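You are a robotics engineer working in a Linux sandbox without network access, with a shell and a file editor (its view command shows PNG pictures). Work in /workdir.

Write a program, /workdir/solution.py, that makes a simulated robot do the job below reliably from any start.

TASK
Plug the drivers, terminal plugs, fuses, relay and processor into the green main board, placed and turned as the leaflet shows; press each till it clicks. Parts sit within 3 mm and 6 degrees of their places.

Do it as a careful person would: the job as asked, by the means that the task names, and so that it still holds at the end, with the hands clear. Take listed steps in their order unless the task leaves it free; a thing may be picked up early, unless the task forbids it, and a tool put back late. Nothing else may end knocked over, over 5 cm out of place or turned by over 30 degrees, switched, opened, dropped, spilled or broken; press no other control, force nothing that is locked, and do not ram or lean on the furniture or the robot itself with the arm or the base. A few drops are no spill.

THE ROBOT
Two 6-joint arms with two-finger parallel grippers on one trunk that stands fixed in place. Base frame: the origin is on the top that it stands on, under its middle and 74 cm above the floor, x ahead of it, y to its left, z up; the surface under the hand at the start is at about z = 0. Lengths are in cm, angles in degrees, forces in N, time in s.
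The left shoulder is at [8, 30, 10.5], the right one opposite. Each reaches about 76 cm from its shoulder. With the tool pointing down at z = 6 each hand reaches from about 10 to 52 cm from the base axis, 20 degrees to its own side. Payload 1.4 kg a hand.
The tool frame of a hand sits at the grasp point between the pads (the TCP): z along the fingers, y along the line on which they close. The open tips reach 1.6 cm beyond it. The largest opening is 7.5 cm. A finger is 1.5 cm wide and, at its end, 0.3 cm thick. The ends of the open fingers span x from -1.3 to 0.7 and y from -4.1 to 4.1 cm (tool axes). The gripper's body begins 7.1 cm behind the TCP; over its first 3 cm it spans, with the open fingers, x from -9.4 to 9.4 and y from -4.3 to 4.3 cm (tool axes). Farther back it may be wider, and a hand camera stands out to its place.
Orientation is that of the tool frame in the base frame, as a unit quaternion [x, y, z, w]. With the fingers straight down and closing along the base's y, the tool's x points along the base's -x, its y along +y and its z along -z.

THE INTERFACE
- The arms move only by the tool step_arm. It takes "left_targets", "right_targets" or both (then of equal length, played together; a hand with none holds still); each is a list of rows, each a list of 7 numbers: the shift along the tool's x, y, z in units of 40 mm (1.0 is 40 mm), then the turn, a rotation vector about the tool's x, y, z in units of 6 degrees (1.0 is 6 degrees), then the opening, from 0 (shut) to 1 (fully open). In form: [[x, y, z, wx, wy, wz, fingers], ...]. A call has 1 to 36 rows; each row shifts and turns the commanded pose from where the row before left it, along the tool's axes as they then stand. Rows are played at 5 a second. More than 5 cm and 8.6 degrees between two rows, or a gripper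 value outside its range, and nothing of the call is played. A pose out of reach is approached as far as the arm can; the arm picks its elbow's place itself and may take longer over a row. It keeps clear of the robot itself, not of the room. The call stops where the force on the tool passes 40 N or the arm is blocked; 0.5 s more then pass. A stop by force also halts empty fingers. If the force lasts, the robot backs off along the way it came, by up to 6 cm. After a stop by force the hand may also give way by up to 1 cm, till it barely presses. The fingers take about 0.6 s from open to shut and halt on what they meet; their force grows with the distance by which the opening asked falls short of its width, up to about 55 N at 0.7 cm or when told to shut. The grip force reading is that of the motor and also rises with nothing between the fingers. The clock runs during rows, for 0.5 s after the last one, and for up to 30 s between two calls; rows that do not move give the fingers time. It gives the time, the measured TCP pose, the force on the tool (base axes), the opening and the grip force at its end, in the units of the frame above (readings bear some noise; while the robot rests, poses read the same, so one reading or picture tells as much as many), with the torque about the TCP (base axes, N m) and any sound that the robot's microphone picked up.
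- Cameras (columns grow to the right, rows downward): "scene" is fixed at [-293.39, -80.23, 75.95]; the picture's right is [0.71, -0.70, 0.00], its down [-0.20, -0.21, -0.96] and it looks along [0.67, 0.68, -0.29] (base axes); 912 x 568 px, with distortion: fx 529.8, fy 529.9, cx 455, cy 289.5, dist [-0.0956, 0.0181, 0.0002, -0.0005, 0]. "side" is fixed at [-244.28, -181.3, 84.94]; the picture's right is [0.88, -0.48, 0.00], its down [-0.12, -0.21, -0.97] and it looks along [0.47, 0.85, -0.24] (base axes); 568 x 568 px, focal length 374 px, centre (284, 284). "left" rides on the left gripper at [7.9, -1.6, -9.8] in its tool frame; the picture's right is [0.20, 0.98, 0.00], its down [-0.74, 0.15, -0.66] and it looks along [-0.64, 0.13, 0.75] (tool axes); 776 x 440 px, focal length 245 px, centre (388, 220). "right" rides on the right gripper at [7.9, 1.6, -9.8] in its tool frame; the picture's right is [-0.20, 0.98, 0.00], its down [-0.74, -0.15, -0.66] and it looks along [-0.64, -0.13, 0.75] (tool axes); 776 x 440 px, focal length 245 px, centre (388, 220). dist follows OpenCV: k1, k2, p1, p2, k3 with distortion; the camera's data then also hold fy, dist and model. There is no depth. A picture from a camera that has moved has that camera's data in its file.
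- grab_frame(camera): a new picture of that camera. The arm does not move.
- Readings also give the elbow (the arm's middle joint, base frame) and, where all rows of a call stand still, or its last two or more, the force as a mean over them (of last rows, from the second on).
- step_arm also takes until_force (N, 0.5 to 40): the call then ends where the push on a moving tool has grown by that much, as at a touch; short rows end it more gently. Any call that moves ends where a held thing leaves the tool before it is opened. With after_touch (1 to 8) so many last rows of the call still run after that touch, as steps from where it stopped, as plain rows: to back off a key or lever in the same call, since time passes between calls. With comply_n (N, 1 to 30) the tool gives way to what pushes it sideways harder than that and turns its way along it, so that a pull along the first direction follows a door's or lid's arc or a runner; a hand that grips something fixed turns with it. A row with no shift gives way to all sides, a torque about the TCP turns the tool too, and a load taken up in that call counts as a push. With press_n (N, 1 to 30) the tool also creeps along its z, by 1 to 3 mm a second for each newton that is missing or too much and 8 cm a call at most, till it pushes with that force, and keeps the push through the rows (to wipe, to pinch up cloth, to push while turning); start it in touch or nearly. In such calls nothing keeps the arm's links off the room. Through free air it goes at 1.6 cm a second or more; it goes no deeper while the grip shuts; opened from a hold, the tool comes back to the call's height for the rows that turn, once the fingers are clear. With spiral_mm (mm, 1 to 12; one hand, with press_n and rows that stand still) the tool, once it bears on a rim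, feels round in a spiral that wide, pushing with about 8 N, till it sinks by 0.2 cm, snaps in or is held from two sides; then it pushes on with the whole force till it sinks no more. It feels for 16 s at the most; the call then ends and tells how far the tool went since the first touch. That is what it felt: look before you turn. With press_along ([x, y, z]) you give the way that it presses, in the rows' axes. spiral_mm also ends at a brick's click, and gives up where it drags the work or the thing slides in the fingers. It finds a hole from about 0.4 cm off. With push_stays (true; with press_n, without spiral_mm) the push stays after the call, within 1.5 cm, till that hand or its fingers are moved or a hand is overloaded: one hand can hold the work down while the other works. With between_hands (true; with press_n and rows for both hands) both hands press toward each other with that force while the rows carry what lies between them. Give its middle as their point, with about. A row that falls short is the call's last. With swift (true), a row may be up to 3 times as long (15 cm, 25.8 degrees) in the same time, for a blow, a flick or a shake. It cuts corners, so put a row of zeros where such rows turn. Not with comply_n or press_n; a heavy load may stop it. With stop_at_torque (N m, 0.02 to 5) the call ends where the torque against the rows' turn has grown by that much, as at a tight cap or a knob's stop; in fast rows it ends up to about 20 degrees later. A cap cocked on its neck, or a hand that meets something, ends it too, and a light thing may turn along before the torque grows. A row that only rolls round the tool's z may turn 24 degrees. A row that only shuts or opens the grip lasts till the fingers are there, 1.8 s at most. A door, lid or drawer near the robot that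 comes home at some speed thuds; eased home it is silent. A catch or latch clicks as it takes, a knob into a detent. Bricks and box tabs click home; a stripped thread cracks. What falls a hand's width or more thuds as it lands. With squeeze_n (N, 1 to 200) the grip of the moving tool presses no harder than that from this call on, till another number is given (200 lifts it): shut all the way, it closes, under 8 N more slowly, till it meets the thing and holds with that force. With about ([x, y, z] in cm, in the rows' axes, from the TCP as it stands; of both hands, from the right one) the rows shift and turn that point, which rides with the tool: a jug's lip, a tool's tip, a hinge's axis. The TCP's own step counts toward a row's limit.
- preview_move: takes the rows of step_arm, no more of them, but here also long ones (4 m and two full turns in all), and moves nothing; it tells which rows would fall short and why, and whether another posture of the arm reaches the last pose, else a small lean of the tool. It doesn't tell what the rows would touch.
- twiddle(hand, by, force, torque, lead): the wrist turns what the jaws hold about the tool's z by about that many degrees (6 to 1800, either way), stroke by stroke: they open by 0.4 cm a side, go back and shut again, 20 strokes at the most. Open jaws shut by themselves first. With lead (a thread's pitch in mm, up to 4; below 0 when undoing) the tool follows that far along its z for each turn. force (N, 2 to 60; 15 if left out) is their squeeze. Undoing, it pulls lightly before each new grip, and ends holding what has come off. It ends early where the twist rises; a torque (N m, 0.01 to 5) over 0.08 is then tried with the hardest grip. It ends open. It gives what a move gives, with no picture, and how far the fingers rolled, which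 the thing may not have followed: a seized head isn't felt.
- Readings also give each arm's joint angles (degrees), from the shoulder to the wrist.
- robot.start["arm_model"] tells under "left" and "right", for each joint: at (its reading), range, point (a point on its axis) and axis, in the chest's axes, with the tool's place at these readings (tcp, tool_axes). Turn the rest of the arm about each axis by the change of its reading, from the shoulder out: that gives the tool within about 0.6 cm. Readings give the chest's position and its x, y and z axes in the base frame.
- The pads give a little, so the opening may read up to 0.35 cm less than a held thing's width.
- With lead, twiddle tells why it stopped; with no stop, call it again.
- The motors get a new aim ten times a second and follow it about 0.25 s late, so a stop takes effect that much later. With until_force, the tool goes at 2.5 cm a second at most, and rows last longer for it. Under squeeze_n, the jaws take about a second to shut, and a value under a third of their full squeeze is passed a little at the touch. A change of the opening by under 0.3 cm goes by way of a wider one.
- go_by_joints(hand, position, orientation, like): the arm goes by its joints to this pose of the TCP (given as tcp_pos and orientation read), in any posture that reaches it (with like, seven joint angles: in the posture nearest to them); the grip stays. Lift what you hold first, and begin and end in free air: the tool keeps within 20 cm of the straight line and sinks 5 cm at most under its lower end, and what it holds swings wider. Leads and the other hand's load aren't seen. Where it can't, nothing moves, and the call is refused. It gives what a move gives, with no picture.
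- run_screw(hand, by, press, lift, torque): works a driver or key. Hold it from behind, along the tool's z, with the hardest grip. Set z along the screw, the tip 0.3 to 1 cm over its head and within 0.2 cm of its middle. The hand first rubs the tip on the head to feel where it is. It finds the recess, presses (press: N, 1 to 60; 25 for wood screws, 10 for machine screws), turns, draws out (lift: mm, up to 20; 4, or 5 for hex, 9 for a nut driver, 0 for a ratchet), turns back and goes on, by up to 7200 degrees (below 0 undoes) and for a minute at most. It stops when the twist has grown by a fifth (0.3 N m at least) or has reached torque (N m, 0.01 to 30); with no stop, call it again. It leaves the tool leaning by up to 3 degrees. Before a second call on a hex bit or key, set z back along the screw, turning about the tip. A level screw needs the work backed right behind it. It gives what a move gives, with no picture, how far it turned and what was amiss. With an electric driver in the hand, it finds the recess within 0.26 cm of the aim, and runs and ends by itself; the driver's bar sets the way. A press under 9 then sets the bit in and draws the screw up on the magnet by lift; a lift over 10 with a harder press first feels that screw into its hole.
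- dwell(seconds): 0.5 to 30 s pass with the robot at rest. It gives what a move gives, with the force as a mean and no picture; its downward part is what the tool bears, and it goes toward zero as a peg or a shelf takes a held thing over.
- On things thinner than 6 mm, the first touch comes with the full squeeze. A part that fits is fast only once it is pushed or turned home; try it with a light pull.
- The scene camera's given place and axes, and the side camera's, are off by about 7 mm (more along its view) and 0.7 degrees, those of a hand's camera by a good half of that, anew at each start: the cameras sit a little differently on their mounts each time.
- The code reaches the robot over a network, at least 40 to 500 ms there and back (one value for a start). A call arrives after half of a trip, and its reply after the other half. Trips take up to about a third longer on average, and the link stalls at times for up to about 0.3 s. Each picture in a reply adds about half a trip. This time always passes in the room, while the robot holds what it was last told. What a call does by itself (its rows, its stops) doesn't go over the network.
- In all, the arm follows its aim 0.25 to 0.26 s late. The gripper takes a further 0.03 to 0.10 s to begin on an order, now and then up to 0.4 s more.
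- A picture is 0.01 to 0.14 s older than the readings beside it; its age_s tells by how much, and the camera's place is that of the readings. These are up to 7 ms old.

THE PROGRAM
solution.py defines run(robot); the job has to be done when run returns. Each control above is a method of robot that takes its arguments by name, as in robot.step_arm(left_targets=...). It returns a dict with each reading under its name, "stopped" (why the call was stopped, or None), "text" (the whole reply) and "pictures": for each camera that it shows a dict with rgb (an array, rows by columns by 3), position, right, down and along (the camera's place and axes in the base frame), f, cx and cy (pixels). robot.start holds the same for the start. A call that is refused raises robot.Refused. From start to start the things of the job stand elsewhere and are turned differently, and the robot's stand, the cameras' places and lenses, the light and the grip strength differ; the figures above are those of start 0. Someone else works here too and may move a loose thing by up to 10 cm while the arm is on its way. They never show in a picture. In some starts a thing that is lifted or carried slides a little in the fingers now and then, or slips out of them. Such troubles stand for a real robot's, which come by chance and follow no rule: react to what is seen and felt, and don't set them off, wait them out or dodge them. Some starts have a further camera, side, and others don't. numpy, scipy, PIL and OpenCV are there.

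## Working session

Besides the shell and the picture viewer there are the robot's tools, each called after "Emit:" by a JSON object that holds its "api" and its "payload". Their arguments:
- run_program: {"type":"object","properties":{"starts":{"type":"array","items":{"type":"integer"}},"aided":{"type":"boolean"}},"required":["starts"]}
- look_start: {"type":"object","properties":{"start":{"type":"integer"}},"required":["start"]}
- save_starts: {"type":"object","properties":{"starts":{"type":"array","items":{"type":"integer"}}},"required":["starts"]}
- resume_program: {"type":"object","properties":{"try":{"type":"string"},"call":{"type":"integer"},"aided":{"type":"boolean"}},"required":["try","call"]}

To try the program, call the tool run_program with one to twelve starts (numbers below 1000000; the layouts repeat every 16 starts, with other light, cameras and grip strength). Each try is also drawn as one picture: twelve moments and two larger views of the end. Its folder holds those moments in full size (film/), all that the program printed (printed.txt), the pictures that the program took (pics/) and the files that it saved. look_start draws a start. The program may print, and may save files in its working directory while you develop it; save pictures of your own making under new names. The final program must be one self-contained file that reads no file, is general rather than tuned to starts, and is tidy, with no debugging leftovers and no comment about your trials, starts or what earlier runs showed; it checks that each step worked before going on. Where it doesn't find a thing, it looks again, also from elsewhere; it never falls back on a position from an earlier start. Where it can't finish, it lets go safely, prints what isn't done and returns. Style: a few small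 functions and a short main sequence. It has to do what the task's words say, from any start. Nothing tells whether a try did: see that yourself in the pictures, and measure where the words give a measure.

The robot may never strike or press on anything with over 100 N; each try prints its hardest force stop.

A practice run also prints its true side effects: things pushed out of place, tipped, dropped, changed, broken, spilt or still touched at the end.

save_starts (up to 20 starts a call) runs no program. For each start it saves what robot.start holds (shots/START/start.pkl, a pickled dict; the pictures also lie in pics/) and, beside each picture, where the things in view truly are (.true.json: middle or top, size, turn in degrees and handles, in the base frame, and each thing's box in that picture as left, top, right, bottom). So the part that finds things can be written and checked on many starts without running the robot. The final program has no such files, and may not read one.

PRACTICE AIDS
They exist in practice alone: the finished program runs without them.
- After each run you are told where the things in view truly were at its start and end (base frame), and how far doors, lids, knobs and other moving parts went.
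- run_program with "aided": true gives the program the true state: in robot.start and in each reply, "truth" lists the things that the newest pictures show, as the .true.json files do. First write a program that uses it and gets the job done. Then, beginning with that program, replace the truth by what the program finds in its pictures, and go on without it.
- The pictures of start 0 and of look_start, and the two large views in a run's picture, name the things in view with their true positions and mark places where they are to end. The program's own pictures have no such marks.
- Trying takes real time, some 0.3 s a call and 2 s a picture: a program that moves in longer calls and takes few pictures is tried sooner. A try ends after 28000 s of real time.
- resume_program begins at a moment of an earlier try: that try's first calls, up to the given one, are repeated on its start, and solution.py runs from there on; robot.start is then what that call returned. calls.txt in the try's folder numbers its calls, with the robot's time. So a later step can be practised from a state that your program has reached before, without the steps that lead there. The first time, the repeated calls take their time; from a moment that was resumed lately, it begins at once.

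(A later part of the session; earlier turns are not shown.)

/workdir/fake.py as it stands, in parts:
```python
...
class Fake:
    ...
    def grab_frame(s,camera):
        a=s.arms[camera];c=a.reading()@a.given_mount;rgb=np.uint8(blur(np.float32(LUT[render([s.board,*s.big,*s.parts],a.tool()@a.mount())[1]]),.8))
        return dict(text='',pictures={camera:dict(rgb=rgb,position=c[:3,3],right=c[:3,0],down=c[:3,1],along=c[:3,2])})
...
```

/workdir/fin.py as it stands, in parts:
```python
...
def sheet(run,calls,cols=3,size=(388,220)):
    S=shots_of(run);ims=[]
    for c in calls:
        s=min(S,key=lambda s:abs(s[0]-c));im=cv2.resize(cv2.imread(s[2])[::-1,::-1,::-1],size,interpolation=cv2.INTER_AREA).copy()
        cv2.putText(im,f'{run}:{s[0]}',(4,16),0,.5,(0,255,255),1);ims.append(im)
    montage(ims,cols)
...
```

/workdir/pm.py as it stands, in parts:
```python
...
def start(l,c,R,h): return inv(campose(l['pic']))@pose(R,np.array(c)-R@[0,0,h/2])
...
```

```bash
cd /workdir && export OMP_NUM_THREADS=1; python3 - <<'E'
from fin import *
sheet('044_76',[357,367,371,373,378,380,386,390,392,400,402,404])
E
sed -n 900,1330p solution.py
```

```text
    """About how many seconds the way to these postures takes."""
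    now, then = arm.links(arm.solve(arm.aim))[5], arm.links(q)[5]
    return np.maximum(distance(now, then) / 20, np.linalg.norm(q - arm.solve(arm.aim), axis=-1) / 45)


def first_clear(arm, relief, q, cost, radius=90.):
    """The cheapest of these postures that keeps clear of things and within the radius of the arm's foot."""
    for batch in np.array_split(q[np.argsort(cost)], len(q) // 200 + 1):
        extent = np.linalg.norm(arm.outline(arm.tool(batch), arm.opening)[1][..., :2] - arm.foot[:2], axis=-1).max(-1)
        clear = (relief.headroom(arm, batch) > 0) & (arm.elbow_room(batch).min(0) > 3) & (extent < radius)
        if clear.any():
            return batch[clear.argmax()]
    raise Setback('there is no place to look from')


def vantage(arm, relief, points, away, earlier, radius):
    """A posture that shows the points from about that far above, and otherwise than the earlier shots did."""
    def rate(q):
        camera = arm.tool(q) @ arm.mount()
        ray = camera[:, :3, 3] - middle
        useful = (np.abs(q[:, 0]) < 115) & (np.linalg.norm(ray, axis=1) < away + 15)
        q, camera, ray = q[useful], camera[useful], ray[useful]
        shown = sample(view, project(carry(inverse(camera), points))).mean(1)
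        cost = np.abs(np.linalg.norm(ray, axis=1) - away) / 2 + 25 * np.maximum(.78 - unit(ray)[:, 2], 0) - 25 * shown + effort(arm, q)
        for shot in earlier:
            alike = 16 * np.maximum(unit(ray) @ unit(shot.camera[:3, 3] - middle) - .55, 0)
            cost += alike / len(earlier) + 8 * np.exp(-np.linalg.norm((q - shot.joints) * [1, 1, 1, 1, 1, .5], axis=1) / 50)
        return q, cost

    middle, view, postures = points.mean(0), open_view(arm.mount(), arm.opening, 14), np.tile(lookouts(arm), (3, 1))
    postures[:, 0] = -arm.side * heading(middle - arm.foot) + CHANCE.normal(0, 20, len(postures))
    return first_clear(arm, relief, *in_batches(rate, postures), radius)


def overview(arm, relief, earlier, radius):
    """A posture that shows much of what the earlier shots left out of the arm's range."""
    points = np.stack(combinations(np.arange(-6, 82, 4.), np.arange(-20, 76, 4.) * arm.side, [1]), -1)
    points = points[np.linalg.norm(points - arm.foot, axis=1) < 74]
    view = open_view(arm.mount(), arm.opening, 14)
    seen = sum((np.minimum(sharpness(shot.camera, view, points), 1) for shot in earlier), np.zeros(len(points)))
    q = CHANCE.permutation(lookouts(arm))[:3000]
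    q[:, 0] = CHANCE.uniform(-60, 90, len(q))
    gain, = in_batches(lambda some: [np.minimum(sharpness(arm.tool(some) @ arm.mount(), view, points), 1) @ np.exp(-2 * seen)], q, 300)
    return first_clear(arm, relief, q, -gain / (effort(arm, q) + 8), radius)


# ---------------------------------------------------------------- choosing grips

IMPOSSIBLE, RISKY, DETOUR, FINGERTIP = 100, 24, 14, 1.6
SIDES = np.array([*spin('z', np.arange(0, 360, 90)), *spin('x', np.array([90, -90]))])


def hindrance(arm, relief, poses, opening, margin=0.):
    """What speaks against each of these tool poses: little room, or joints near their stops."""
    leeway = arm.leeway(poses)
    cost = .3 * np.maximum(10 - leeway, 0) + 3 * IMPOSSIBLE * (leeway < 0) + 3 * IMPOSSIBLE * (poses[:, 2, 2] > -.4)
    for mishap in arm.mishaps:
        cost += 12 * np.exp(-angle_between(poses, mishap) / 25) * (distance(poses, mishap) < 7)
    able = cost < IMPOSSIBLE
    opening = np.resize(opening, len(poses))[able]
    tips, hand = arm.outline(poses[able], opening)
    elbow_room = arm.elbow_room(arm.posture(shift(z=[[0], [3.5]]) @ poses[able])).min((0, 1))
    hand_room = relief.room(hand, relief.medium).min(1)
    room = np.min([relief.room(tips, relief.fine).min(1) + .08, hand_room, elbow_room], 0)
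    cost[able] += (IMPOSSIBLE * (room < 0) + 30 * np.maximum(margin - room, 0) + 4 * np.clip(-relief.room(tips, relief.medium).min(1), 0, 1)
                   + 14 * np.clip(.5 - hand_room, 0, .5) + 2 * np.clip(1.2 - relief.room(hand, relief.coarse).min(1), 0, 2)
                   + 5 * np.maximum(2 - elbow_room, 0) ** 2)
    return cost


def stretch(arm, poses):
    """What speaks against reaching so far that little is left for corrections, the more with the wrist bent."""
    q = arm.posture(poses)
    return np.maximum(JOINT_LOW[2] + 13 - q[:, 2], 0) * (1 + np.maximum(q[:, 3] - 70, 0) / 2)


def pinch(kind, choices):
    """For rows of side, pitch, lean, twist, depth, offset and slack: the tool's pose in the part's frame,
    the opening to come with, the width gripped, and what speaks against such a grip."""
    side, pitch, lean, twist, depth, offset, slack = choices.T
    frames, middle, model = SIDES[np.int32(side)], body_middle(kind), MODELS[kind]
    half = np.r_[model[0, 3:5], middle[2] - TONGUE]
    turns, axes = frames @ spin('y', pitch) @ DOWN @ spin('x', lean) @ spin('z', twist), np.abs(frames[:, :3, 1])
    poses = shift(*(middle - axes * [0, 0, TONGUE / 2]).T) @ turns @ shift(offset, 0, depth - FINGERTIP)
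    width = axes @ (2 * half + [0, 0, TONGUE])
    pads = carry(poses, width[:, None, None] * [(0, -.5, 0), (0, .5, 0)] + [0, 0, FINGERTIP - .3])
    overlap = (half - np.abs(pads - middle) + 9 * axes[:, None]).min((1, 2))
    opening = 2 * (np.abs(carry(inverse(poses), corners(model[:10]).reshape(-1, 3))[..., 1]).max(1) + slack)
    cost = ((lean ** 2 + twist ** 2) / 60 + 3 * np.abs(offset) + 2 * np.abs(.7 - depth) + 5 * np.abs(1.1 - slack)
            + 25 * np.maximum(.35 - overlap, 0) + axes @ [0, 5 * ('driver' in kind), 3] + IMPOSSIBLE * ((overlap < 0) | (slack < .35)))
    return poses, np.minimum(opening, FULL_OPENING), width, cost


def seating_cost(arm, relief, seats, grips, width, margin):
    """What speaks against plugging a part in, for each seat and each grip; a steep view of it is best."""
    low = carry(grips, finger_points(3)[:, :2].reshape(-1, 3))[..., 2].min(1)
    able = (low > TONGUE + margin) & (np.abs(grips[:, :2, 1]).max(1) > .995) & (grips[:, 2, 2] < -.45)
    cost = np.full((len(seats), len(grips)), 3. * IMPOSSIBLE)
    slant = 7 * (1 - unit((grips[able] @ arm.mount())[:, :3, 3])[:, 2]) + 4 * (1 + grips[able, 2, 2])
    width = np.resize(width, len(grips))[able]
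    for row, seat in zip(cost, seats):
        poses = seat @ grips[able]
        pressing = arm.braced(poses, seat[:3, 3], 14)
        cramped = (8 * np.maximum(1 - arm.elbow_room(pressing).min(0), 0) + np.abs(pressing - np.clip(pressing, JOINT_LOW, JOINT_HIGH)).sum(1) / 2
                   + 7 * np.maximum(3.5 - relief.room((poses @ arm.mount())[:, :3, 3], relief.coarse), 0))
        row[able] = hindrance(arm, relief, shift(z=.25 - margin / 2) @ poses, width + 1, margin) + slant + np.minimum(cramped, 25)
    return cost


def square_choices(slacks=(.6, 1.1)):
    return np.stack(combinations(range(6), np.arange(-180, 180, 3), [0], [0], np.arange(-.75, .8, .15), [0], slacks), 1)


@cache
def layings(kind):
    """The poses in which a part can be laid down on the origin, and what speaks against each."""
    turns = upended(rests(kind)) @ shift(*-body_middle(kind))
    unsteady = sum(9 * ((rests(kind) @ rests(kind, rock).T).max(1) < .999) for rock in (10, 17))
    return shift(z=-carry(turns, corners(MODELS[kind]).reshape(-1, 3))[..., 2].min(1)) @ turns, unsteady


def table_cost(arm, kind, grips, opening):
    """What speaks against each grip on a part that lies on the bare table, for each way it can lie."""
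    level = (layings(kind)[0] @ grips[:, None])[..., 2, :]
    tips, rest = ((level[..., :3] @ np.swapaxes(points, -1, -2)).min(2) + level[..., 3] for points in arm.hand(opening))
    return (IMPOSSIBLE * ((tips < -.3) | (rest < 0) | (np.abs(level[..., 1]) > .3)) + 2 * np.clip(1.2 - rest, 0, 2)).T


class Outlook:
    """What is left to do with a part: to plug it in, after laying it down and gripping it anew if need be."""

    def __init__(self, arm, relief, kind, seats):
        self.arm, self.relief, self.kind, self.seats = arm, relief, kind, seats
        self.grips, self.opening, risk, seating, table = in_batches(self.rate, square_choices([1.1]))
        table = table.T
        self.when_laid = np.full(len(table), 2. * IMPOSSIBLE)
        for _ in range(4):
            self.when_gripped = risk + np.minimum(seating, (table + self.when_laid[:, None]).min(0))
            self.when_laid = DETOUR + 4 * len(arm.given_up) + layings(kind)[1] + (table + self.when_gripped).min(1)
        self.promising = np.argsort(table + self.when_gripped, 1)[:, np.r_[:150, 150:1500:7]]

    def rate(self, choices):
        grips, opening, width, risk = pinch(self.kind, choices)
        seating = seating_cost(self.arm, self.relief, self.seats, grips, width, .4).min(0)
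        return grips, opening, risk, seating, table_cost(self.arm, self.kind, grips, opening).T

    def cost(self, grips, width):
        laid = table_cost(self.arm, self.kind, grips, width + 2) + self.when_laid[:, None]
        return np.minimum(seating_cost(self.arm, self.relief, self.seats, grips, width, .4).min(0), laid.min(0))


def repetition(arm, kind, grips):
    """What speaks against grips like those that have been given up before."""
    alike = sum(np.exp(-(angle_between(grips, spin('z', turn) @ inverse(held.pose)) / 15) ** 2)
                for held in arm.given_up for turn in (0, 180) if held.kind == kind)
    return 1.5 * alike ** 2


def bred(choices, cost, spread, scales):
    """The cheapest choice, and chance variants of the cheaper ones."""
    choices = np.repeat(choices[np.argsort(cost)[:int(20 + 200 * spread ** 3)]], int(24 / spread ** .5), 0)
    choices[1:] += CHANCE.normal(0, spread, choices[1:].shape) * scales
    return choices


def plan_grip(arm, relief, part, outlook):
    """The best grip on a part: its whole cost, its risk, the tool's pose and the opening. If no square grip
    will do, skewed ones are bred from the least bad."""
    def rate(some):
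        grips, opening, width, risk = pinch(part.kind, some)
        poses = part.pose @ grips
        risk += np.maximum(hindrance(arm, relief, poses, opening), hindrance(arm, outlook.relief, poses, width)) + stretch(arm, poses)
        later = np.minimum(outlook.cost(grips, width), np.where(risk > RISKY, 90, 200))
        return later + risk + 200 * (risk > RISKY) + repetition(arm, part.kind, grips), risk, poses, opening

    choices = square_choices()
    for spread in (1, .7, .5, .3, .2, .1, 0):
        cost, risk, poses, opening = in_batches(rate, choices)
        best = cost.argmin()
        if not spread or (spread == 1 and risk[best] < RISKY):
            return cost[best], risk[best], poses[best], opening[best]
        choices = bred(choices, cost, spread, (0, 10, 18, 18, .4, .4, .3))


def free_spots(arm, relief, things, count=16):
    """Bare places within easy reach that lie among the things, and so on the table, each with its worth."""
    places = CHART[::2, ::2].reshape(-1, 3)
    edges = ConvexHull(np.vstack([thing.corners.reshape(-1, 3)[:, :2] for thing in things])).equations
    room = sample(cv2.distanceTransform(np.uint8(relief.fine == 0), cv2.DIST_L2, 5), (places[:, :2] - relief.CORNER) / relief.CELL) * relief.CELL
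    room = np.minimum(room, 2 - (places[:, :2] @ edges[:, :2].T + edges[:, 2]).max(1))
    value = np.minimum(room, 7) + 5 * np.minimum(room, 4) - np.maximum(np.abs(np.linalg.norm((places - arm.foot)[:, :2], axis=1) - 36) - 6, 0) / 3
    value -= np.linalg.norm(places - arm.tool()[:3, 3], axis=1) / 40 + np.maximum(18 - np.linalg.norm(places, axis=1), 0) / 2
    for _ in range(count):
        spot = places[value.argmax()]
        yield spot, value.max()
        value[np.linalg.norm(places - spot, axis=1) < 4.5] = -np.inf


def plan_rest(arm, spots, outlook):
    """The pose in which to lay the held part down so that it can then be gripped well. If the hand can put it in
    no steady pose, it is set down just as it is held."""
    held, (lying, unsteady) = arm.held, layings(arm.held.kind)
    spots, worth = zip(*spots)
    places = np.vstack([shift(*spot) @ spin('z', np.arange(0, 360, 15)) for spot in spots])
    poses, ways = np.vstack([place @ lying for place in places]), np.resize(np.arange(len(lying)), len(places) * len(lying))
    cost = hindrance(arm, outlook.relief, shift(z=.3) @ poses @ inverse(held.pose), arm.width() + 2)
    cost += IMPOSSIBLE * (np.abs((lying @ inverse(held.pose))[ways, 2, 1]) > .4) + max(worth) - np.repeat(worth, len(poses) // len(spots))
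    best = [i for i in np.argsort(cost + outlook.when_laid[ways])[:400] if cost[i] < IMPOSSIBLE]
    if not best:
        poses = places @ shift(z=max(held.corners[..., 2].max(), FINGERTIP)) @ DOWN
        return poses[hindrance(arm, outlook.relief, poses, arm.width() + 2).argmin()] @ held.pose
    cost = (cost + (unsteady + outlook.when_laid / 3)[ways])[best] + [
        (outlook.when_gripped[some] + hindrance(arm, outlook.relief, pose @ outlook.grips[some], outlook.opening[some])).min()
        for pose, some in zip(poses[best], outlook.promising[ways[best]])]
    return poses[best[cost.argmin()]]


def raking(arm, cleared, part, choices):
    """For rows of direction, length, gap behind the part, tilt, lean and roll: the pose in which shut fingers
    begin to rake the part, the way that they go, and what speaks against it."""
    direction, length, behind, tilt, lean, roll = choices.T
    ways, own, (floor, top) = spin('z', direction)[:, :3, 0], Relief([part]), np.sort(part.corners[..., 2], None)[[0, -1]]
    outward = (part.middle - arm.foot)[:2]
    rear = np.r_[part.middle[:2] + (outward - 36 * unit(outward)) / 80, floor] - ways * (ways @ (part.middle - part.corners[0]).T).max(1, keepdims=True)
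    starts = (shift(*(rear - ways * behind[:, None]).T) @ spin('z', heading(outward))
              @ spin('y', tilt) @ spin('x', lean) @ spin('z', roll) @ DOWN @ shift(z=-FINGERTIP))
    tips = carry(starts, arm.hand(0.)[0])
    height, ramp = (np.maximum(tips[..., 2].min(1) - own.room(tips + ahead[:, None], own.fine).min(1) - floor, 0)
                    for ahead in (0 * ways, ways * np.maximum(behind - .9, 0)[:, None]))
    starts = shift(z=floor + np.maximum(height - .3, 0) - tips[..., 2].min(1)) @ starts
    swept = part.corners[0] * [1, 1, 0] + [0, 0, floor] + np.multiply.outer([.25, .5, .75, 1], ways * (length - 1.5)[:, None])[:, :, None]
    crowding = [np.clip(-cleared.room(swept, heights), 0, 1).sum(2) for heights in (cleared.fine, cleared.medium, cleared.coarse)]
    now, then = (np.abs(np.linalg.norm((place - arm.foot)[..., :2], axis=-1) - 36) for place in (part.middle, swept[-1].mean(1)))
    ways = ways * length[:, None]
    cost = (hindrance(arm, cleared, starts, 0.) + hindrance(arm, cleared, shift(*ways.T[:2], -height / 3) @ starts, 0.)
            + stretch(arm, starts) / 2 + 4 * starts[:, 2, 2] + 8 * np.abs(1.3 - behind) + (5.5 - length) ** 2 + 40 * np.maximum(2.8 - length, 0)
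            + (6 * ramp + height * (8 + 16 * np.abs(starts[:, 2, 1]))) / (top - floor)
            + 8 * crowding[0].mean(0) + (crowding[1][-1] + crowding[2][-1]) / 2 + np.maximum(then ** 2 - max(now - 4, 8) ** 2, 0) / 8)
    return starts, ways, cost


def plan_rake(arm, cleared, part):
    """The best way to rake a part to a roomier place in easier reach: its cost, the first pose and the way to go."""
    choices = CHANCE.uniform((0, 3, -2, -66, -25, -115), (360, 6, 2, 40, 25, 115), (15000, 6))
    for spread in (1, .7, .5, .3, .2, .1):
        starts, ways, cost = in_batches(partial(raking, arm, cleared, part), choices, 2000)
        choices = bred(choices, cost, spread, (20, 1, .6, 6, 10, 20))
    return cost.min(), starts[cost.argmin()], ways[cost.argmin()]


# ---------------------------------------------------------------- keeping track of the table

def calibrate(arm, sights):
    """Sets the arm's errors so that all sights (a shot, the board's pose before its camera) put the board in
    one level place. Gives that place and the misfit of each sight."""
    q, seen = np.array([shot.joints for shot, _ in sights]), np.array([pose for _, pose in sights])
    middles = [shift(*BOARD_POINTS[sample(shot.open, project(carry(pose, BOARD_POINTS))) > 0].mean(0)) for shot, pose in sights]
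    first = levelled(sights[-1][0].camera @ seen[-1])

    def misfits(values):
        arm.errors = USUAL_ERRORS + values[3:] * ERROR_SPREAD
        board = first @ shift(*values[:2]) @ spin('z', values[2])
        gaps = [gap(board @ middle, pose @ middle) for pose, middle in zip(arm.tool(q) @ arm.mount() @ seen, middles)]
        return board, np.array(gaps) / np.repeat([.06, .18], 3)

    best = least_squares(lambda values: np.r_[misfits(values)[1].ravel(), values], np.zeros(27), loss='soft_l1', f_scale=2)
    board, gaps = misfits(best.x)
    return board, np.abs(gaps).max(1)


def first_glimpse(arm):
    """Where this hand's picture at the start suggests the board to be, and how strongly."""
    return locate([Shot(arm, arm.robot.start['pictures'][arm.name])], BOARD_MARKS)


def find_board(shot, board, others=()):
    """The board as this picture shows it, where it was or anywhere else; None if it does not. Close up, beside
    a part, a poor match will do if it is just where the board was."""
    for anywhere in (False, True):
        pose = locate([shot], BOARD_MARKS)[0] if anywhere else board.pose
        found = fit([shot], replace(board, pose=pose), (6, 5, 4, 3, 2, 2, 1.5, 1, 1, .6, .6), others, fine=1)
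        expected = others and distance(found.pose, board.pose) < .7 and angle_between(found.pose, board.pose) < 1.8
        if found.share > (.12 if expected else .35):
            return found
    return None


def find_trays(shots):
    trays, pose = [], None
    for _ in range(2):
        pose, score = locate(shots, TRAY_MARKS, shun=pose)
        if score > .2:
            views = sharpest(shots, carry(pose, [point for _, point, _ in TRAY_MARKS]), 3)
            trays.append(max((fit(views, Thing(kind, pose @ spin('z', turn)), (4, 3, 2, 1, 1), fine=1, stiffness=(0, 0, 1e9, 1e9, 1e9, 0))
                              for kind in ('tray A', 'tray B') for turn in (0, 180)), key=lambda tray: tray.cover))
    return trays


class Bench:
    """The working arm, and what is known of the things before it."""

    def __init__(self, arm, idle):
        self.arm, self.white, self.board = arm, None, Thing('main board', first_glimpse(arm)[0])
        self.body = [Thing('trunk', np.eye(4)), Thing('idle arm', levelled(idle.links(idle.joints())[0]))]
        self.leaflets, self.trays, self.loose, self.empty, self.lost_at = [], [], [], list(SOCKETS), None
        self.tried, self.troubles = set(), {}
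        self.odds = np.clip((84 - np.linalg.norm(CHART - arm.foot, axis=-1)) / 12, .2, 1)

    def things(self, without=None):
        return [thing for thing in (*self.body, self.board, *self.trays, *self.loose) if thing and thing is not without]

    def parts(self, kind):
        return [part for part in self.loose if part.kind == kind]

    def blocking(self, socket):
        """The loose parts that lie on this socket."""
        return [part for part in self.loose if np.linalg.norm(part.middle[:2] - self.seats(socket)[0, :2, 3]) < 2.8]

    def relief(self, without=None):
        return Relief(self.leaflets + self.things(without))

    def seats(self, socket):
        """The poses that a part may have in this socket; drivers and fuses fit either way round."""
        kind, x, y = socket
        return self.board.pose @ shift(x, y, SEAT) @ spin('z', np.array([0, 180] if kind.endswith(('driver', 'fuse')) else [0]))

    def assembly(self, without=None):
        """The boxes of the board and of the parts plugged into it."""
        filled = [socket for socket in SOCKETS if socket not in (*self.empty, without)]
        return np.vstack([MODELS['main board'], *(MODELS[kind] + [x, y, SEAT, x, y, SEAT, 0] for kind, x, y in filled)])

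    def mark(self, socket, filled):
        self.empty = [other for other in SOCKETS if (not filled if other == socket else other in self.empty)]
        self.board.boxes = self.assembly()

    def outlook(self, part, socket):
        """What is left to do with a part, if it is for this socket or else for the next one of its kind."""
        socket = next(other for other in (socket, *self.empty, *SOCKETS) if other[0] == part.kind)
        return Outlook(self.arm, self.relief(part), part.kind, self.seats(socket))

    def snap(self):
        return Shot(self.arm, self.arm.robot.grab_frame(camera=self.arm.name)['pictures'][self.arm.name], self.white)

    def look_around(self, earlier, count):
        """Adds pictures of the whole table; till the leaflet is found the arm keeps near its foot."""
        shots, relief = list(earlier), self.relief()
        for _ in range(count):
            travel(self.arm, relief, overview(self.arm, relief, shots, 58 if self.leaflets else 42))
            shots.append(self.snap())
        return shots

    def look_at(self, points, away, earlier=()):
        relief, radius = self.relief(), np.linalg.norm((points.mean(0) - self.arm.foot)[:2]) + 5
        travel(self.arm, relief, vantage(self.arm, relief, points, away, earlier, max(radius, 52) if self.white else 45))
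        return self.snap()

    def sight_board(self, earlier=()):
        """Looks for the board till a picture shows it well; gives that picture."""
        shots = list(earlier)
        for attempt in range(9):
            shots = self.look_around(shots, 1) if attempt % 3 == 2 else [*shots, self.look_at(carry(self.board.pose, BOARD_POINTS), 22, shots)]
            board = find_board(shots[-1], self.board)
            self.board.pose = board.pose if board else locate(shots[-1:], BOARD_MARKS)[0]
            if board:
                return shots[-1]
        raise Setback('the main board is not in sight')

    def calibrate(self):
        """Looks at the board in many postures till the sights agree; gives their pictures."""
        sights = []
        for _ in range(30):
            shot = self.sight_board([shot for shot, _ in sights])
            sights.append((shot, inverse(shot.camera) @ self.board.pose))
            self.board.pose, misfits = calibrate(self.arm, sights)
            while misfits.max() > 6 and len(sights) > 1:
                sights = [sight for sight, misfit in zip(sights[1:], misfits[1:]) if misfit < misfits.max()] or sights[-1:]
                self.board.pose, misfits = calibrate(self.arm, sights)
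            if len(sights) == 10:
                return [shot for shot, _ in sights]
        raise Setback('the sights of the main board do not agree')

    def survey(self):
        """Calibrates the arm on the main board, then finds everything else."""
        shots = self.calibrate()
        self.white = table_grey(shots)
        for shot in shots:
            shot.white = self.white
            shot.place()
        shots = self.look_around(shots, 2)
        self.find_leaflet(shots)
        self.resurvey(shots, 5)

    def find_leaflet(self, shots):
        pose, score = locate(shots, LEAFLET_MARKS, 2)
        if score > .18:
            self.leaflets = [Thing('leaflet', pose)]

    def resurvey(self, earlier=(), count=10):
        shots = self.look_around(earlier, count)
        self.find_leaflet(shots)
        self.trays = find_trays(shots)
        self.take_stock(shots, self.arm.foot, 82)

    def follow_trays(self, shot, part):
        """Whether the part lies on a tray; if so, the tray is put exactly where the picture shows it."""
        under = [tray for tray in self.trays if (np.abs(carry(inverse(tray.pose), [part.middle])[0, :2]) < tray.size[:2] / 2).all()]
        for tray in under:
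            tray.pose = fit([shot], Thing(tray.kind, tray.pose), (6, 4, 3, 2), self.loose, fine=1, stiffness=(5, 5, 1e9, 1e9, 1e9, .5)).pose
        return bool(under)

    def upset(self, shot, point, radius):
        """Whether the colour of the main board or a tray shows near a point where the table should be bare."""
        bare = 1 - grow(np.uint8(render(self.leaflets + self.things(), shot.camera)[1] >= 0), 8)
        odd = np.uint8(np.maximum(shot.likeness('pcb'), shot.likeness('teal')) > .8) * bare * shot.open
        near = CHART[np.linalg.norm(CHART - point, axis=-1) < radius + 3]
        return sample(1 - grow(1 - odd, 5), shot.pixels(near)).sum() > 40

    def inspect(self, point, radius, count=2):
        """Looks closely at what lies round a point."""
        shots = []
        for _ in range(count):
            shots.append(self.look_at(around(point, radius / 2), radius + 7, shots))
        if any(self.upset(shot, point, radius) for shot in shots):
            self.resurvey([self.sight_board()])
        self.take_stock(shots, point, radius)

    def in_socket(self, shots, socket, doubt=0.):
        """The best match of a part that stands in this socket, maybe at a slant or turned the wrong way."""
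        part, board, views = Thing(socket[0], self.seats(socket)[0]), replace(self.board, boxes=self.assembly(socket)), []
        for shot in map(copy, shots):
            shot.camera = board.pose @ inverse((find_board(shot, board, [part]) or board).pose) @ shot.camera
```

```bash
cd /workdir && sed -n 1330,1762p solution.py
```

```text
            shot.camera = board.pose @ inverse((find_board(shot, board, [part]) or board).pose) @ shot.camera
            views.append(shot.facing(part.middle))
        turned = [max((fit(views, Thing(part.kind, pose @ spin('y', slant)), (1.5, 1, .7, .7), [board], stiffness=(60, 60, 60, .01, .01, .1))
                       for slant in (0, -6, 6)), key=lambda seen: seen.share) for pose in part.pose @ likenesses(part.kind)]
        return max(turned, key=lambda seen: merit(seen) - doubt * (seen is turned[0]))

    def take_stock(self, shots, centre, radius):
        """Finds afresh the loose parts that these pictures show within a circle."""
        def inside(points):
            return (np.linalg.norm((points - centre)[..., :2], axis=-1) < radius) & (
                sum(sample(1 - grow(1 - shot.open, 10), shot.pixels(points)) for shot in shots) > 0)

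        self.loose = [part for part in self.loose if not inside(part.middle[None])[0]]
        for socket in self.empty:
            points = around(self.seats(socket)[0, :3, 3], 1.5)
            part = socket in self.tried and inside(points).any() and self.in_socket(sharpest(shots, points, 3), socket)
            if part and part.share > .4 and part.cover > -.08:
                self.loose.append(part)
        tall = Relief(self.body + self.leaflets)
        for kind, wanted in Counter(kind for kind, _, _ in self.empty).items():
            untried, chart, found = inside(CHART + [0, 0, 1.4]) & (tall.room(CHART, tall.fine) > -1.2) & (CHART[..., 0] > -8), None, 0
            for _ in range(wanted + 4):
                chart = hints(shots, self.things(), kind) if chart is None else chart
                if found == wanted or (chart * untried).max() < .04:
                    break
                point = CHART.reshape(-1, 3)[(chart * untried * self.odds).argmax()] + [0, 0, 1.4]
                part = recognise(sharpest(shots, around(point, 1.5), 3), self.things(), kind, point)
                if self.is_new(part):
                    self.loose.append(part)
                    chart, found = None, found + 1
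                else:
                    untried &= np.linalg.norm((CHART - point)[..., :2], axis=-1) > 2.5
            surplus = [part for part in self.loose if part.kind == kind][:-wanted]
            self.loose = [part for part in self.loose if part not in surplus]

    def is_new(self, part):
        """Whether a match is good, could lie there, and is neither print on the leaflet nor a part already known."""
        share, cover = dict(processor=(.5, 0), relay=(.55, .08)).get(part.kind, (.3, .08))
        known = [other.middle for other in self.loose] + [Thing(socket[0], self.seats(socket)[0]).middle for socket in SOCKETS if socket not in self.empty]
        sheet = Relief(self.leaflets)
        return (part.share > share and part.cover > cover and -2 < part.corners[..., 2].min() < 5.5
                and sheet.room(part.middle[None] * [1, 1, 0], sheet.fine)[0] > -.4
                and all(np.linalg.norm(part.middle - middle) > 1 for middle in known))


# ---------------------------------------------------------------- handling a part

EMPTY = .3


def grounded(part, relief):
    """The part exactly at rest on the table or a tray, if it nearly is so."""
    ups = rests(part.kind) @ part.pose[:3, :3].T
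    tilt = np.degrees(np.cross(ups[ups[:, 2].argmax()], (0, 0, 1)))
    level = replace(part, pose=shift(*part.middle) @ from_vector(np.r_[0, 0, 0, tilt]) @ shift(*-part.middle) @ part.pose)
    rise = min(part.middle[2] - relief.room(part.middle[None], relief.fine)[0], 1) - level.corners[..., 2].min()
    if np.linalg.norm(tilt) < 8 and abs(rise) < .5:
        return replace(level, pose=shift(z=rise) @ level.pose)
    return replace(part, pose=shift(z=max(-part.corners[..., 2].min(), 0)) @ part.pose)


def squared(held):
    """The part turned and shifted as flat jaws do it."""
    axis = np.abs(held.pose[1, :3]).argmax()
    tilt = np.degrees(np.arcsin(np.cross(held.pose[:3, axis] * np.sign(held.pose[1, axis]), (0, 1, 0))))
    return Thing(held.kind, shift(*held.middle * [1, 0, 1]) @ from_vector(np.r_[0, 0, 0, tilt]) @ shift(*-held.middle) @ held.pose)


def in_fingers(shot, held, slide=None):
    """How the part sits in the tool frame. One picture tells little about its pitch and its distance, so the
    pitch is kept firmly, and the distance too unless the part is taken to have slid by some length."""
    view, along_view = copy(shot), spin('y', 38) @ shift(*-held.middle)
    view.camera = along_view @ shot.arm.mount()
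    centred = Thing(held.kind, shift(slide or 0) @ along_view @ squared(held).pose @ shift(z=held.size[2] / 2),
                    boxes=held.boxes - np.array([0, 0, 1, 0, 0, 1, 0]) * held.size[2] / 2)
    seen = fit([view], centred, (4, 3, 2, 1.5, 1, 1, .7, .7), stiffness=(1, 60, 80 if slide is None else 8, 1, 1, 1))
    return Thing(held.kind, inverse(along_view) @ seen.pose @ shift(z=-held.size[2] / 2), seen.share, seen.cover)


def check_hold(bench, shot):
    """Makes sure that the part is still in the fingers, and follows it if it has slid there."""
    arm, held = bench.arm, bench.arm.held
    if arm.width() < EMPTY:
        arm.fail('the fingers hold nothing')
    seen = in_fingers(shot, held)
    moved = np.linalg.norm(np.cross(seen.middle - held.middle, arm.mount()[:3, 2]))
    if seen.share > .3 and (moved > .07 or not held.share):
        arm.held = seen
    if seen.share < .45 or moved > .2:
        slid = max((in_fingers(shot, held, slide) for slide in (-.8, -.4, 0, .4, .8)), key=merit)
        if slid.share > max(seen.share + .1, .45) and slid.cover > seen.cover - .05:
            arm.held = slid


def lift(arm, height):
    arm.follow(raised(arm, np.tile(arm.joints(), (4, 1)), np.linspace(.25, 1, 4) * height), stride=1.5)


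def hover(bench, pose, height=3.5):
    travel(bench.arm, bench.relief(), raised(bench.arm, bench.arm.posture(pose)[None], height)[0])


def lower(arm, pose, height=.3):
    arm.follow(raised(arm, np.tile(arm.posture(pose), (4, 1)), np.array([3, 2, 1, height])), stride=1.)


def last_look(bench, shot, part):
    """The part as the hand sees it from just above; None if it is not there."""
    def match(pose, blurs):
        return fit([view], Thing(part.kind, pose), blurs, bench.things(part), stiffness=(8, 8, 20, .5, .5, .02))

    view = shot.facing(part.middle)
    offsets = np.stack(combinations((-.7, 0, .7), (-1.2, -.6, 0, .6, 1.2)), 1) @ view.camera[:3, :2].T
    rough = max((match(shift(*offset) @ part.pose, (4, 3, 2, 1.5)) for offset in offsets),
                key=lambda seen: merit(seen) - distance(seen.pose, part.pose) / 20)
    seen = match(rough.pose, (2, 1.5, 1, 1, .7))
    return seen if seen.share > .65 or (seen.cover > -.08 and seen.share + seen.cover > .3) else None


def trays_match(bench, shot, part):
    """How well the trays, lying where they did, match the picture round a part."""
    window = shot.window(part, 130)
    usable = np.float32(crop(shot.open, window) > grow(np.uint8(render([part], shot.camera, window)[1] >= 0), 4))
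    both = np.float32(np.dstack([render(bench.trays, shot.camera, window)[1] // 3 == PAINT['teal'], crop(shot.likeness('teal'), window)]))
    drawn, seen = (smooth(both, usable, 3) - smooth(both, usable, 16))[usable > 0].T
    return (drawn @ seen + 40) / (np.linalg.norm(drawn) * np.linalg.norm(seen) + 40)


def prise(bench, gripped):
    """Levers a caught part out by tipping it over sideways, as far as the hand has room."""
    arm, part = bench.arm, gripped @ bench.arm.held.pose
    hinge = shift(*part[:3, 3]) @ spin('z', heading(gripped[:3, 1]))
    tipped = hinge @ spin('y', np.arange(-70, 71, 5)) @ inverse(hinge) @ part
    tipped = shift(z=part[2, 3] - carry(tipped, corners(arm.held.boxes).reshape(-1, 3))[..., 2].min(1)) @ tipped
    poses = tipped @ inverse(arm.held.pose)
    arm.slide(poses[np.argmin(hindrance(arm, bench.relief(), shift(z=.8) @ poses, arm.width()) + 60 * np.abs(tipped[:, 2, 2]))])


def draw_out(bench, match):
    """Lifts the part just gripped. If the trays then match the picture much worse than before, its tray has come
    up with it: both are set down again and the part is freed. If the part stays behind, whatever the fingers
    hold instead is put back."""
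    arm = bench.arm
    for first in (True, False):
        gripped, part = arm.tool(), arm.load()
        lift(arm, 5)
        shot = bench.snap()
        caught = match > .4 and trays_match(bench, shot, arm.load()) < match / 2
        if not caught:
            check_hold(bench, shot)
            if arm.held.share or not last_look(bench, shot, part):
                return
        lower(arm, gripped, 0)
        if not (caught and first):
            break
        prise(bench, gripped)
    bench.loose.append(part)
    arm.mishaps.append(gripped)
    let_go(arm, 2)
    bench.resurvey([bench.sight_board()])
    raise Setback('the part does not come free')


def pick(bench, part, pose, opening):
    arm = bench.arm
    arm.opening = opening
    hover(bench, pose)
    shot = bench.snap()
    seen = last_look(bench, shot, part)
    if not seen:
        bench.lost_at = part.middle
        arm.fail('the part is no longer where it was')
    on_tray = bench.follow_trays(shot, seen)
    pose = shift(*(seen.middle - part.middle)) @ pose
    if arm.leeway(pose) < -2:
        arm.fail('the part is just out of reach')
    lower(arm, pose)
    if arm.settle(pose, .15) > .7:
        arm.fail('something is in the way of the fingers')
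    arm.held = squared(Thing(part.kind, inverse(arm.tool()) @ seen.pose))
    bench.loose.remove(part)
    arm.grip(0)
    draw_out(bench, on_tray and trays_match(bench, shot, seen))


def rake(bench, part, start, way):
    arm = bench.arm
    arm.opening = 0
    hover(bench, start)
    lower(arm, start)
    arm.settle(shift(z=.3) @ start, 1)
    strokes = np.r_[0, 0, 0, np.linspace(0, 1, 12)]
    arm.bear(shift(*np.outer(way, strokes)) @ start, start[:3, 3], np.minimum(np.arange(len(strokes)), 1.5))
    lift(arm, 4)
    arm.mishaps.append(start)
    part.pose, part.share = shift(*way / 2) @ part.pose, 0


def search(bench, kind):
    """Looks for a part that has gone astray: where it was lost, all over the table, then closely on the board."""
    if bench.lost_at is not None:
        point, bench.lost_at = np.r_[bench.lost_at[:2], 1.5], None
        bench.inspect(point, 13, 3)
    if not bench.parts(kind):
        bench.resurvey([bench.sight_board()])
    for x in (-9, 0, 9):
        if not bench.parts(kind):
            bench.inspect(carry(bench.board.pose, [(x, 0, 2)])[0], 11)
    if not bench.parts(kind):
        raise Setback(f'no {kind} is in sight')


def plan_pick(bench, part, socket):
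    outlook = bench.outlook(part, socket)
    part.pose = grounded(part, outlook.relief).pose
    return plan_grip(bench.arm, bench.relief(), part, outlook)


def close_look(bench, part):
    """The part as it shows from nearby. If someone has moved it, other things may have moved too."""
    bench.inspect(part.middle, 7)
    near = [other for other in bench.parts(part.kind) if np.linalg.norm(other.middle - part.middle) < (2.5 if part.share else 7)]
    if near:
        return min(near, key=lambda other: np.linalg.norm(other.middle - part.middle))
    if part.share:
        bench.odds[np.linalg.norm(CHART - part.middle, axis=-1) < 5] = .3
        bench.resurvey([bench.sight_board()])
    else:
        bench.lost_at = part.middle
    raise Setback('the part is no longer where it was')


def fetch(bench, socket):
    """Takes the handiest part for a socket; else takes away what is in the way, or rakes it to a better place."""
    bench.arm.opening = FULL_OPENING
    search(bench, socket[0])
    part = close_look(bench, min(bench.blocking(socket) or bench.parts(socket[0]), key=lambda part: plan_pick(bench, part, socket)[0]))
    _, risk, *grip = plan_pick(bench, part, socket)
    if risk < RISKY:
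        return pick(bench, part, *grip)
    cost, *stroke = plan_rake(bench.arm, bench.relief(part), part)
    options = [(risk + 15, pick, part, *grip), (cost, rake, part, *stroke)]
    for other in bench.loose:
        apart = np.linalg.norm(other.middle - part.middle)
        if other is not part and apart < 12:
            _, risk, *grip = plan_pick(bench, other, socket)
            options.append((risk - 30 if apart < 6.5 and risk < RISKY else max(risk, 70) + apart, pick, other, *grip))
    cost, action, *plan = min(options, key=lambda option: option[0])
    if cost > IMPOSSIBLE:
        bench.arm.mishaps = []
        raise Setback('the fingers cannot get at the part')
    return action(bench, *plan)


def let_go(arm, slack):
    arm.grip(arm.width() + slack)
    arm.held = None
    lift(arm, 4)


def lay_down(bench, socket):
    arm = bench.arm
    pose = plan_rest(arm, free_spots(arm, bench.relief(), bench.things()), bench.outlook(arm.held, socket))
    hover(bench, pose @ inverse(arm.held.pose))
    check_hold(bench, bench.snap())
    target = pose @ inverse(arm.held.pose)
    lower(arm, target, .5)
    arm.settle(shift(z=.05) @ target, .3)
    bench.loose.append(Thing(arm.held.kind, pose))
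    arm.given_up.append(arm.held)
    let_go(arm, 2)


# ---------------------------------------------------------------- plugging a part in

def best_seat(bench, socket):
    """The pose, in the board's frame, in which the held part can be plugged in; None if there is none."""
    arm, seats = bench.arm, bench.seats(socket)
    cost = seating_cost(arm, bench.relief(), seats, inverse(arm.held.pose)[None], arm.width(), .1)[:, 0]
    square = any(-.25 < width - arm.width() < .5 for width in np.ptp(arm.held.corners[[0, 2 % len(arm.held.boxes)], :, 1], axis=1))
    return inverse(bench.board.pose) @ seats[cost.argmin()] if square and cost.min() < 45 and not bench.blocking(socket) else None


def sight_socket(bench, place):
    """The tool's pose with the part seated, from one picture of both."""
    arm, shot = bench.arm, bench.snap()
    check_hold(bench, shot)
    part = replace(arm.held, pose=arm.tool(shot.joints) @ arm.held.pose)
    board = find_board(shot, bench.board, [part])
    if not board or distance(board.pose @ place, bench.board.pose @ place) > 1.5:
        arm.mishaps.append(arm.tool())
        bench.sight_board()
        raise Setback('the main board has moved')
    return board.pose @ place @ inverse(arm.held.pose)


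def line_up(bench, place):
    """Brings the part's tongue just over its socket; gives the tool's pose with the part seated."""
    arm, seated = bench.arm, sight_socket(bench, place)
    for _ in range(3):
        if arm.settle(shift(z=TONGUE + .5) @ seated, .15) > .7:
            bench.lost_at = (bench.board.pose @ place)[:3, 3]
            arm.fail('something is in the way of the hand')
        seated = sight_socket(bench, place)
        if distance(arm.tool(), shift(z=TONGUE + .5) @ seated) < .35:
            break
    return seated


def press(arm, seated, radius):
    """Sets the tongue on the socket, circles till it has found the mouth, and presses till the part clicks."""
    clicks, tongue = arm.clicks, (seated @ arm.held.pose)[:3, 3]
    radii = np.r_[0, 0, 0, 0, np.linspace(.25, radius, int(36 * radius ** 2)), .3, 0]
    height = np.maximum(TONGUE + .25 - .2 * np.arange(len(radii)), TONGUE - .25)
    circles = shift(*radii * spin('z', 52 * np.arange(len(radii)))[:, :2, 0].T, height)
    with suppress(Setback):
        arm.bear(circles @ seated, tongue, np.clip(np.arange(len(radii)) - 1, 0, 2.5))
        for force in (5, 10, 15, 20):
            clicked = arm.clicks > clicks
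            arm.bear(shift(z=[0, 0, -.1]) @ seated, tongue, force + np.array([-3, -1.5, 0]))
            if clicked:
                break
    arm.play([nudge(arm.aim, gap(arm.aim, arm.reading()) * share) for share in (.5, 1, 1)])
    return arm.clicks > clicks


def plug_in(bench, socket, place):
    """Presses the held part into its socket; if it will not click, lays it down to be gripped anew."""
    arm = bench.arm
    hover(bench, bench.board.pose @ place @ inverse(arm.held.pose))
    bench.tried.add(socket)
    for radius in (.55, 1.1):
        if press(arm, line_up(bench, place), radius):
            bench.mark(socket, True)
            let_go(arm, 1.2)
            return check_seat(bench, socket)
        lift(arm, 2.5)
    arm.mishaps.append(arm.tool())
    bench.lost_at = (bench.board.pose @ place)[:3, 3]
    check_hold(bench, bench.snap())
    return lay_down(bench, socket)


def check_seat(bench, socket):
    """Counts a socket as empty again unless pictures from above show its part upright in it, turned the right way."""
    part = Thing(socket[0], bench.seats(socket)[0])
    bench.arm.opening, shots = FULL_OPENING, []
    for least_share, most_slant, doubt in ((.6, 3, .04), (.45, 4, .01), (.3, 4.5, 0)):
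        shots.append(bench.look_at(around(part.middle, 2), 13, shots))
        seen = bench.in_socket(shots, socket, doubt)
        if seen.share > least_share and distance(seen.pose, part.pose) < .3 and angle_between(seen.pose, part.pose) < most_slant:
            return
    bench.mark(socket, False)
    bench.loose.append(part)
    raise Setback('the part does not sit right')


# ---------------------------------------------------------------- the job

ROUNDS, STEPS, TIME_PER_SOCKET, TIME_IN_ALL = 3, 24, 700, 8000


@contextmanager
def attempt(bench, socket):
    """Notes what goes wrong in a step, so that the job can go on."""
    try:
        yield
    except (Setback, ValueError, bench.arm.robot.Refused) as setback:
        bench.troubles[socket] = setback


def review(bench):
    """Looks once more at all parts that went in, in case one has been knocked since."""
    bench.arm.popped = False
    for socket in SOCKETS:
        if socket not in bench.empty and not bench.arm.held:
            with attempt(bench, socket):
                check_seat(bench, socket)


def next_step(bench, socket):
    arm = bench.arm
    if arm.held and arm.balks:
        arm.grip(0)
    if arm.held and arm.width() < EMPTY:
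        arm.held, bench.lost_at = None, arm.tool()[:3, 3]
    if not bench.white:
        bench.survey()
    elif not arm.held and arm.popped:
        review(bench)
    elif not arm.held:
        fetch(bench, socket)
    elif arm.held.kind == socket[0] and (place := best_seat(bench, socket)) is not None:
        plug_in(bench, socket, place)
    else:
        lay_down(bench, socket)


def fill(bench, socket):
    """Works on one socket till its part is in, or too much has been spent on it."""
    bench.arm.mishaps, bench.arm.given_up = [], []
    deadline = min(bench.arm.reply['t'] + TIME_PER_SOCKET, TIME_IN_ALL)
    for _ in range(STEPS):
        if socket not in bench.empty or bench.arm.reply['t'] > deadline:
            return
        with attempt(bench, socket):
            next_step(bench, socket)


def finish(bench):
    """Lays down what is still held, draws the hand clear and tells what is left undone."""
    arm = bench.arm
    with suppress(Setback, ValueError, arm.robot.Refused):
        if arm.held:
            lay_down(bench, bench.empty[0])
        arm.follow(raised(arm, arm.joints()[None], max(14 - arm.tool()[2, 3], 0)))
    for socket in bench.empty:
        print(f'Not done: the {socket[0]} for socket {SOCKETS.index(socket) + 1};', bench.troubles.get(socket, 'it did not go in'))
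    print(f'{len(SOCKETS) - len(bench.empty)} of {len(SOCKETS)} parts are plugged in.')


def run(robot):
    idle, arm = sorted((Arm(robot, name) for name in ('left', 'right')), key=lambda arm: first_glimpse(arm)[1])
    with suppress(Setback):
        idle.follow(raised(idle, idle.joints()[None], 0, min(0, 21 - np.linalg.norm((idle.aim[:3, 3] - idle.foot)[:2]))))
    bench = Bench(arm, idle)
    for _ in range(ROUNDS):
        for socket in SOCKETS:
            fill(bench, socket)
        review(bench)
        if not bench.empty:
            break
    finish(bench)
```

View /workdir/pics/a.png

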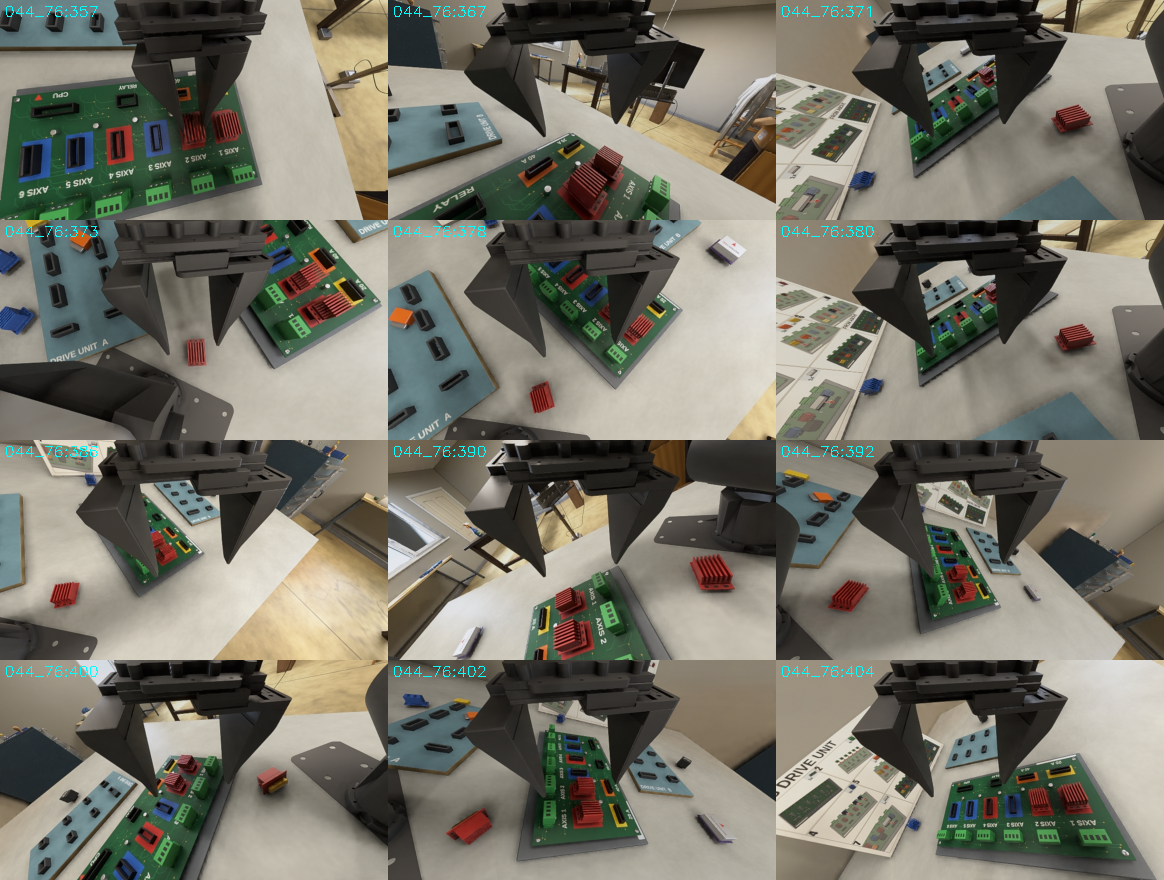

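```bash
cd /workdir && cat > solution.py <<'E'
def run(robot):
    print(robot.start['stopped'])
    print(robot.start['text'][:1800])
    for cam in ('left', 'right', 'scene'):
        robot.grab_frame(camera=cam)
E
head -3 runs/044_start76/calls.txt
```

```text
1 1.9 s step_arm
2 3.9 s step_arm
3 5.1 s go_by_joints
```

Emit:
{"api": "resume_program", "payload": {"try": "044_start76", "call": 374}}

```text
start 76: the program ran to its end; ended at 1127 s after 3 calls; force stops 0; side effects: none; picture: runs/045_start76/film.png
truly, at the start (base frame, cm): green main board middle [32.1, -36.4, 1.4], turned 52.0 degrees; terminal plug middle [59.5, -27.3, 1.3], turned -32.0 degrees; terminal plug middle [39.9, -58.0, 1.3], turned -32.0 degrees; terminal plug middle [53.2, -22.5, 1.3], turned 134.0 degrees; terminal plug middle [50.1, -19.0, 1.3], turned -5.0 degrees; terminal plug middle [69.8, -50.3, 1.3], turned -134.0 degrees; power relay middle [64.2, -53.9, 1.6], turned -93.0 degrees; processor module middle [43.8, -62.7, 1.0], turned 47.0 degrees; drive unit parts board middle [53.5, -44.5, 1.0], turned -43.0 degrees; drive unit parts board middle [17.5, -11.5, 1.0], turned -45.0 degrees
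truly, at the end (base frame, cm): green main board middle [32.1, -36.4, 1.4], turned 52.0 degrees; motor driver middle [25.1, -44.8, 3.2], turned -127.0 degrees; motor driver middle [13.8, -32.5, 1.2], turned -63.0 degrees; motor driver middle [14.5, 1.8, 1.2], turned 75.0 degrees; motor driver middle [27.8, -41.4, 3.2], turned -128.0 degrees; motor driver middle [45.3, -14.8, 1.2], turned 123.0 degrees; motor driver middle [7.4, -6.6, 1.2], turned -99.0 degrees; terminal plug middle [20.8, -41.6, 3.2], turned 53.0 degrees; terminal plug middle [23.5, -38.1, 3.2], turned 53.0 degrees; plug-in fuse middle [22.6, 0.4, 1.4], turned 145.0 degrees; plug-in fuse middle [22.2, -8.6, 1.4], turned 83.0 degrees; power relay middle [64.2, -53.9, 1.6], turned -93.0 degrees; processor module middle [43.8, -62.7, 1.0], turned 47.0 degrees; drive unit parts board middle [17.5, -11.5, 1.0], turned -45.0 degrees; drive unit parts board middle [53.5, -44.5, 1.0], turned -43.0 degrees; brown mailer left inner wall middle [30.8, -37.8, -33.8], turned to 0.0 degrees (shut 90.0, open 0.0)
truly, parts that move: brown mailer left inner wall turns from 90 (shut) to 0 (open) degrees: 0 at the start, 0 to 0 on the way, 0 at the end; brown mailer left front ear turns from 90 (shut) to 0 (open) degrees: -0 at the start, -0 to -0 on the way, -0 at the end; brown mailer lid turns from 90 (shut) to 0 (open) degrees: -0 at the start, -0 to -0 on the way, -0 at the end
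None
t: 1124.7
left_tcp_pos: [26.28, 24.93, 12.54]
left_orientation: [0.0, 1.0, 0.0, -0.01]
left_ft_force: [0.1, -0.8, 0.0]
left_ft_torque: [-0.03, 0.0, 0.01]
left_grip_width: 7.49
left_finger_force: 0.1
left_joint angles: [11.5, -3.4, 0.0, 108.0, 76.5, 89.8, 11.4]
left_elbow: [6.27, 29.61, 36.62]
right_tcp_pos: [14.71, -31.77, 4.13]
right_orientation: [-0.324, 0.911, -0.026, -0.255]
right_ft_force: [0.5, -0.4, 0.7]
right_ft_torque: [-0.03, 0.02, -0.01]
right_grip_width: 5.05
right_finger_force: 0.1
right_joint angles: [12.7, 0.3, 0.0, 137.1, 71.7, 96.3, -24.8]
right_elbow: [8.24, -29.59, 36.84]
right hand out of reach, approached as far as the arm can: row 3 (row 3: the arm would meet the robot's body; short by 0.8 cm and 0.0 degrees)
right joints allow a turn about the tool's z of: [0.0, -50.0]
chest position: [0.0, 0.0, 10.5]
chest axes: [[1.0, 0.0, 0.0], [0.0, 1.0, 0.0], [0.0, 0.0, 1.0]]
```

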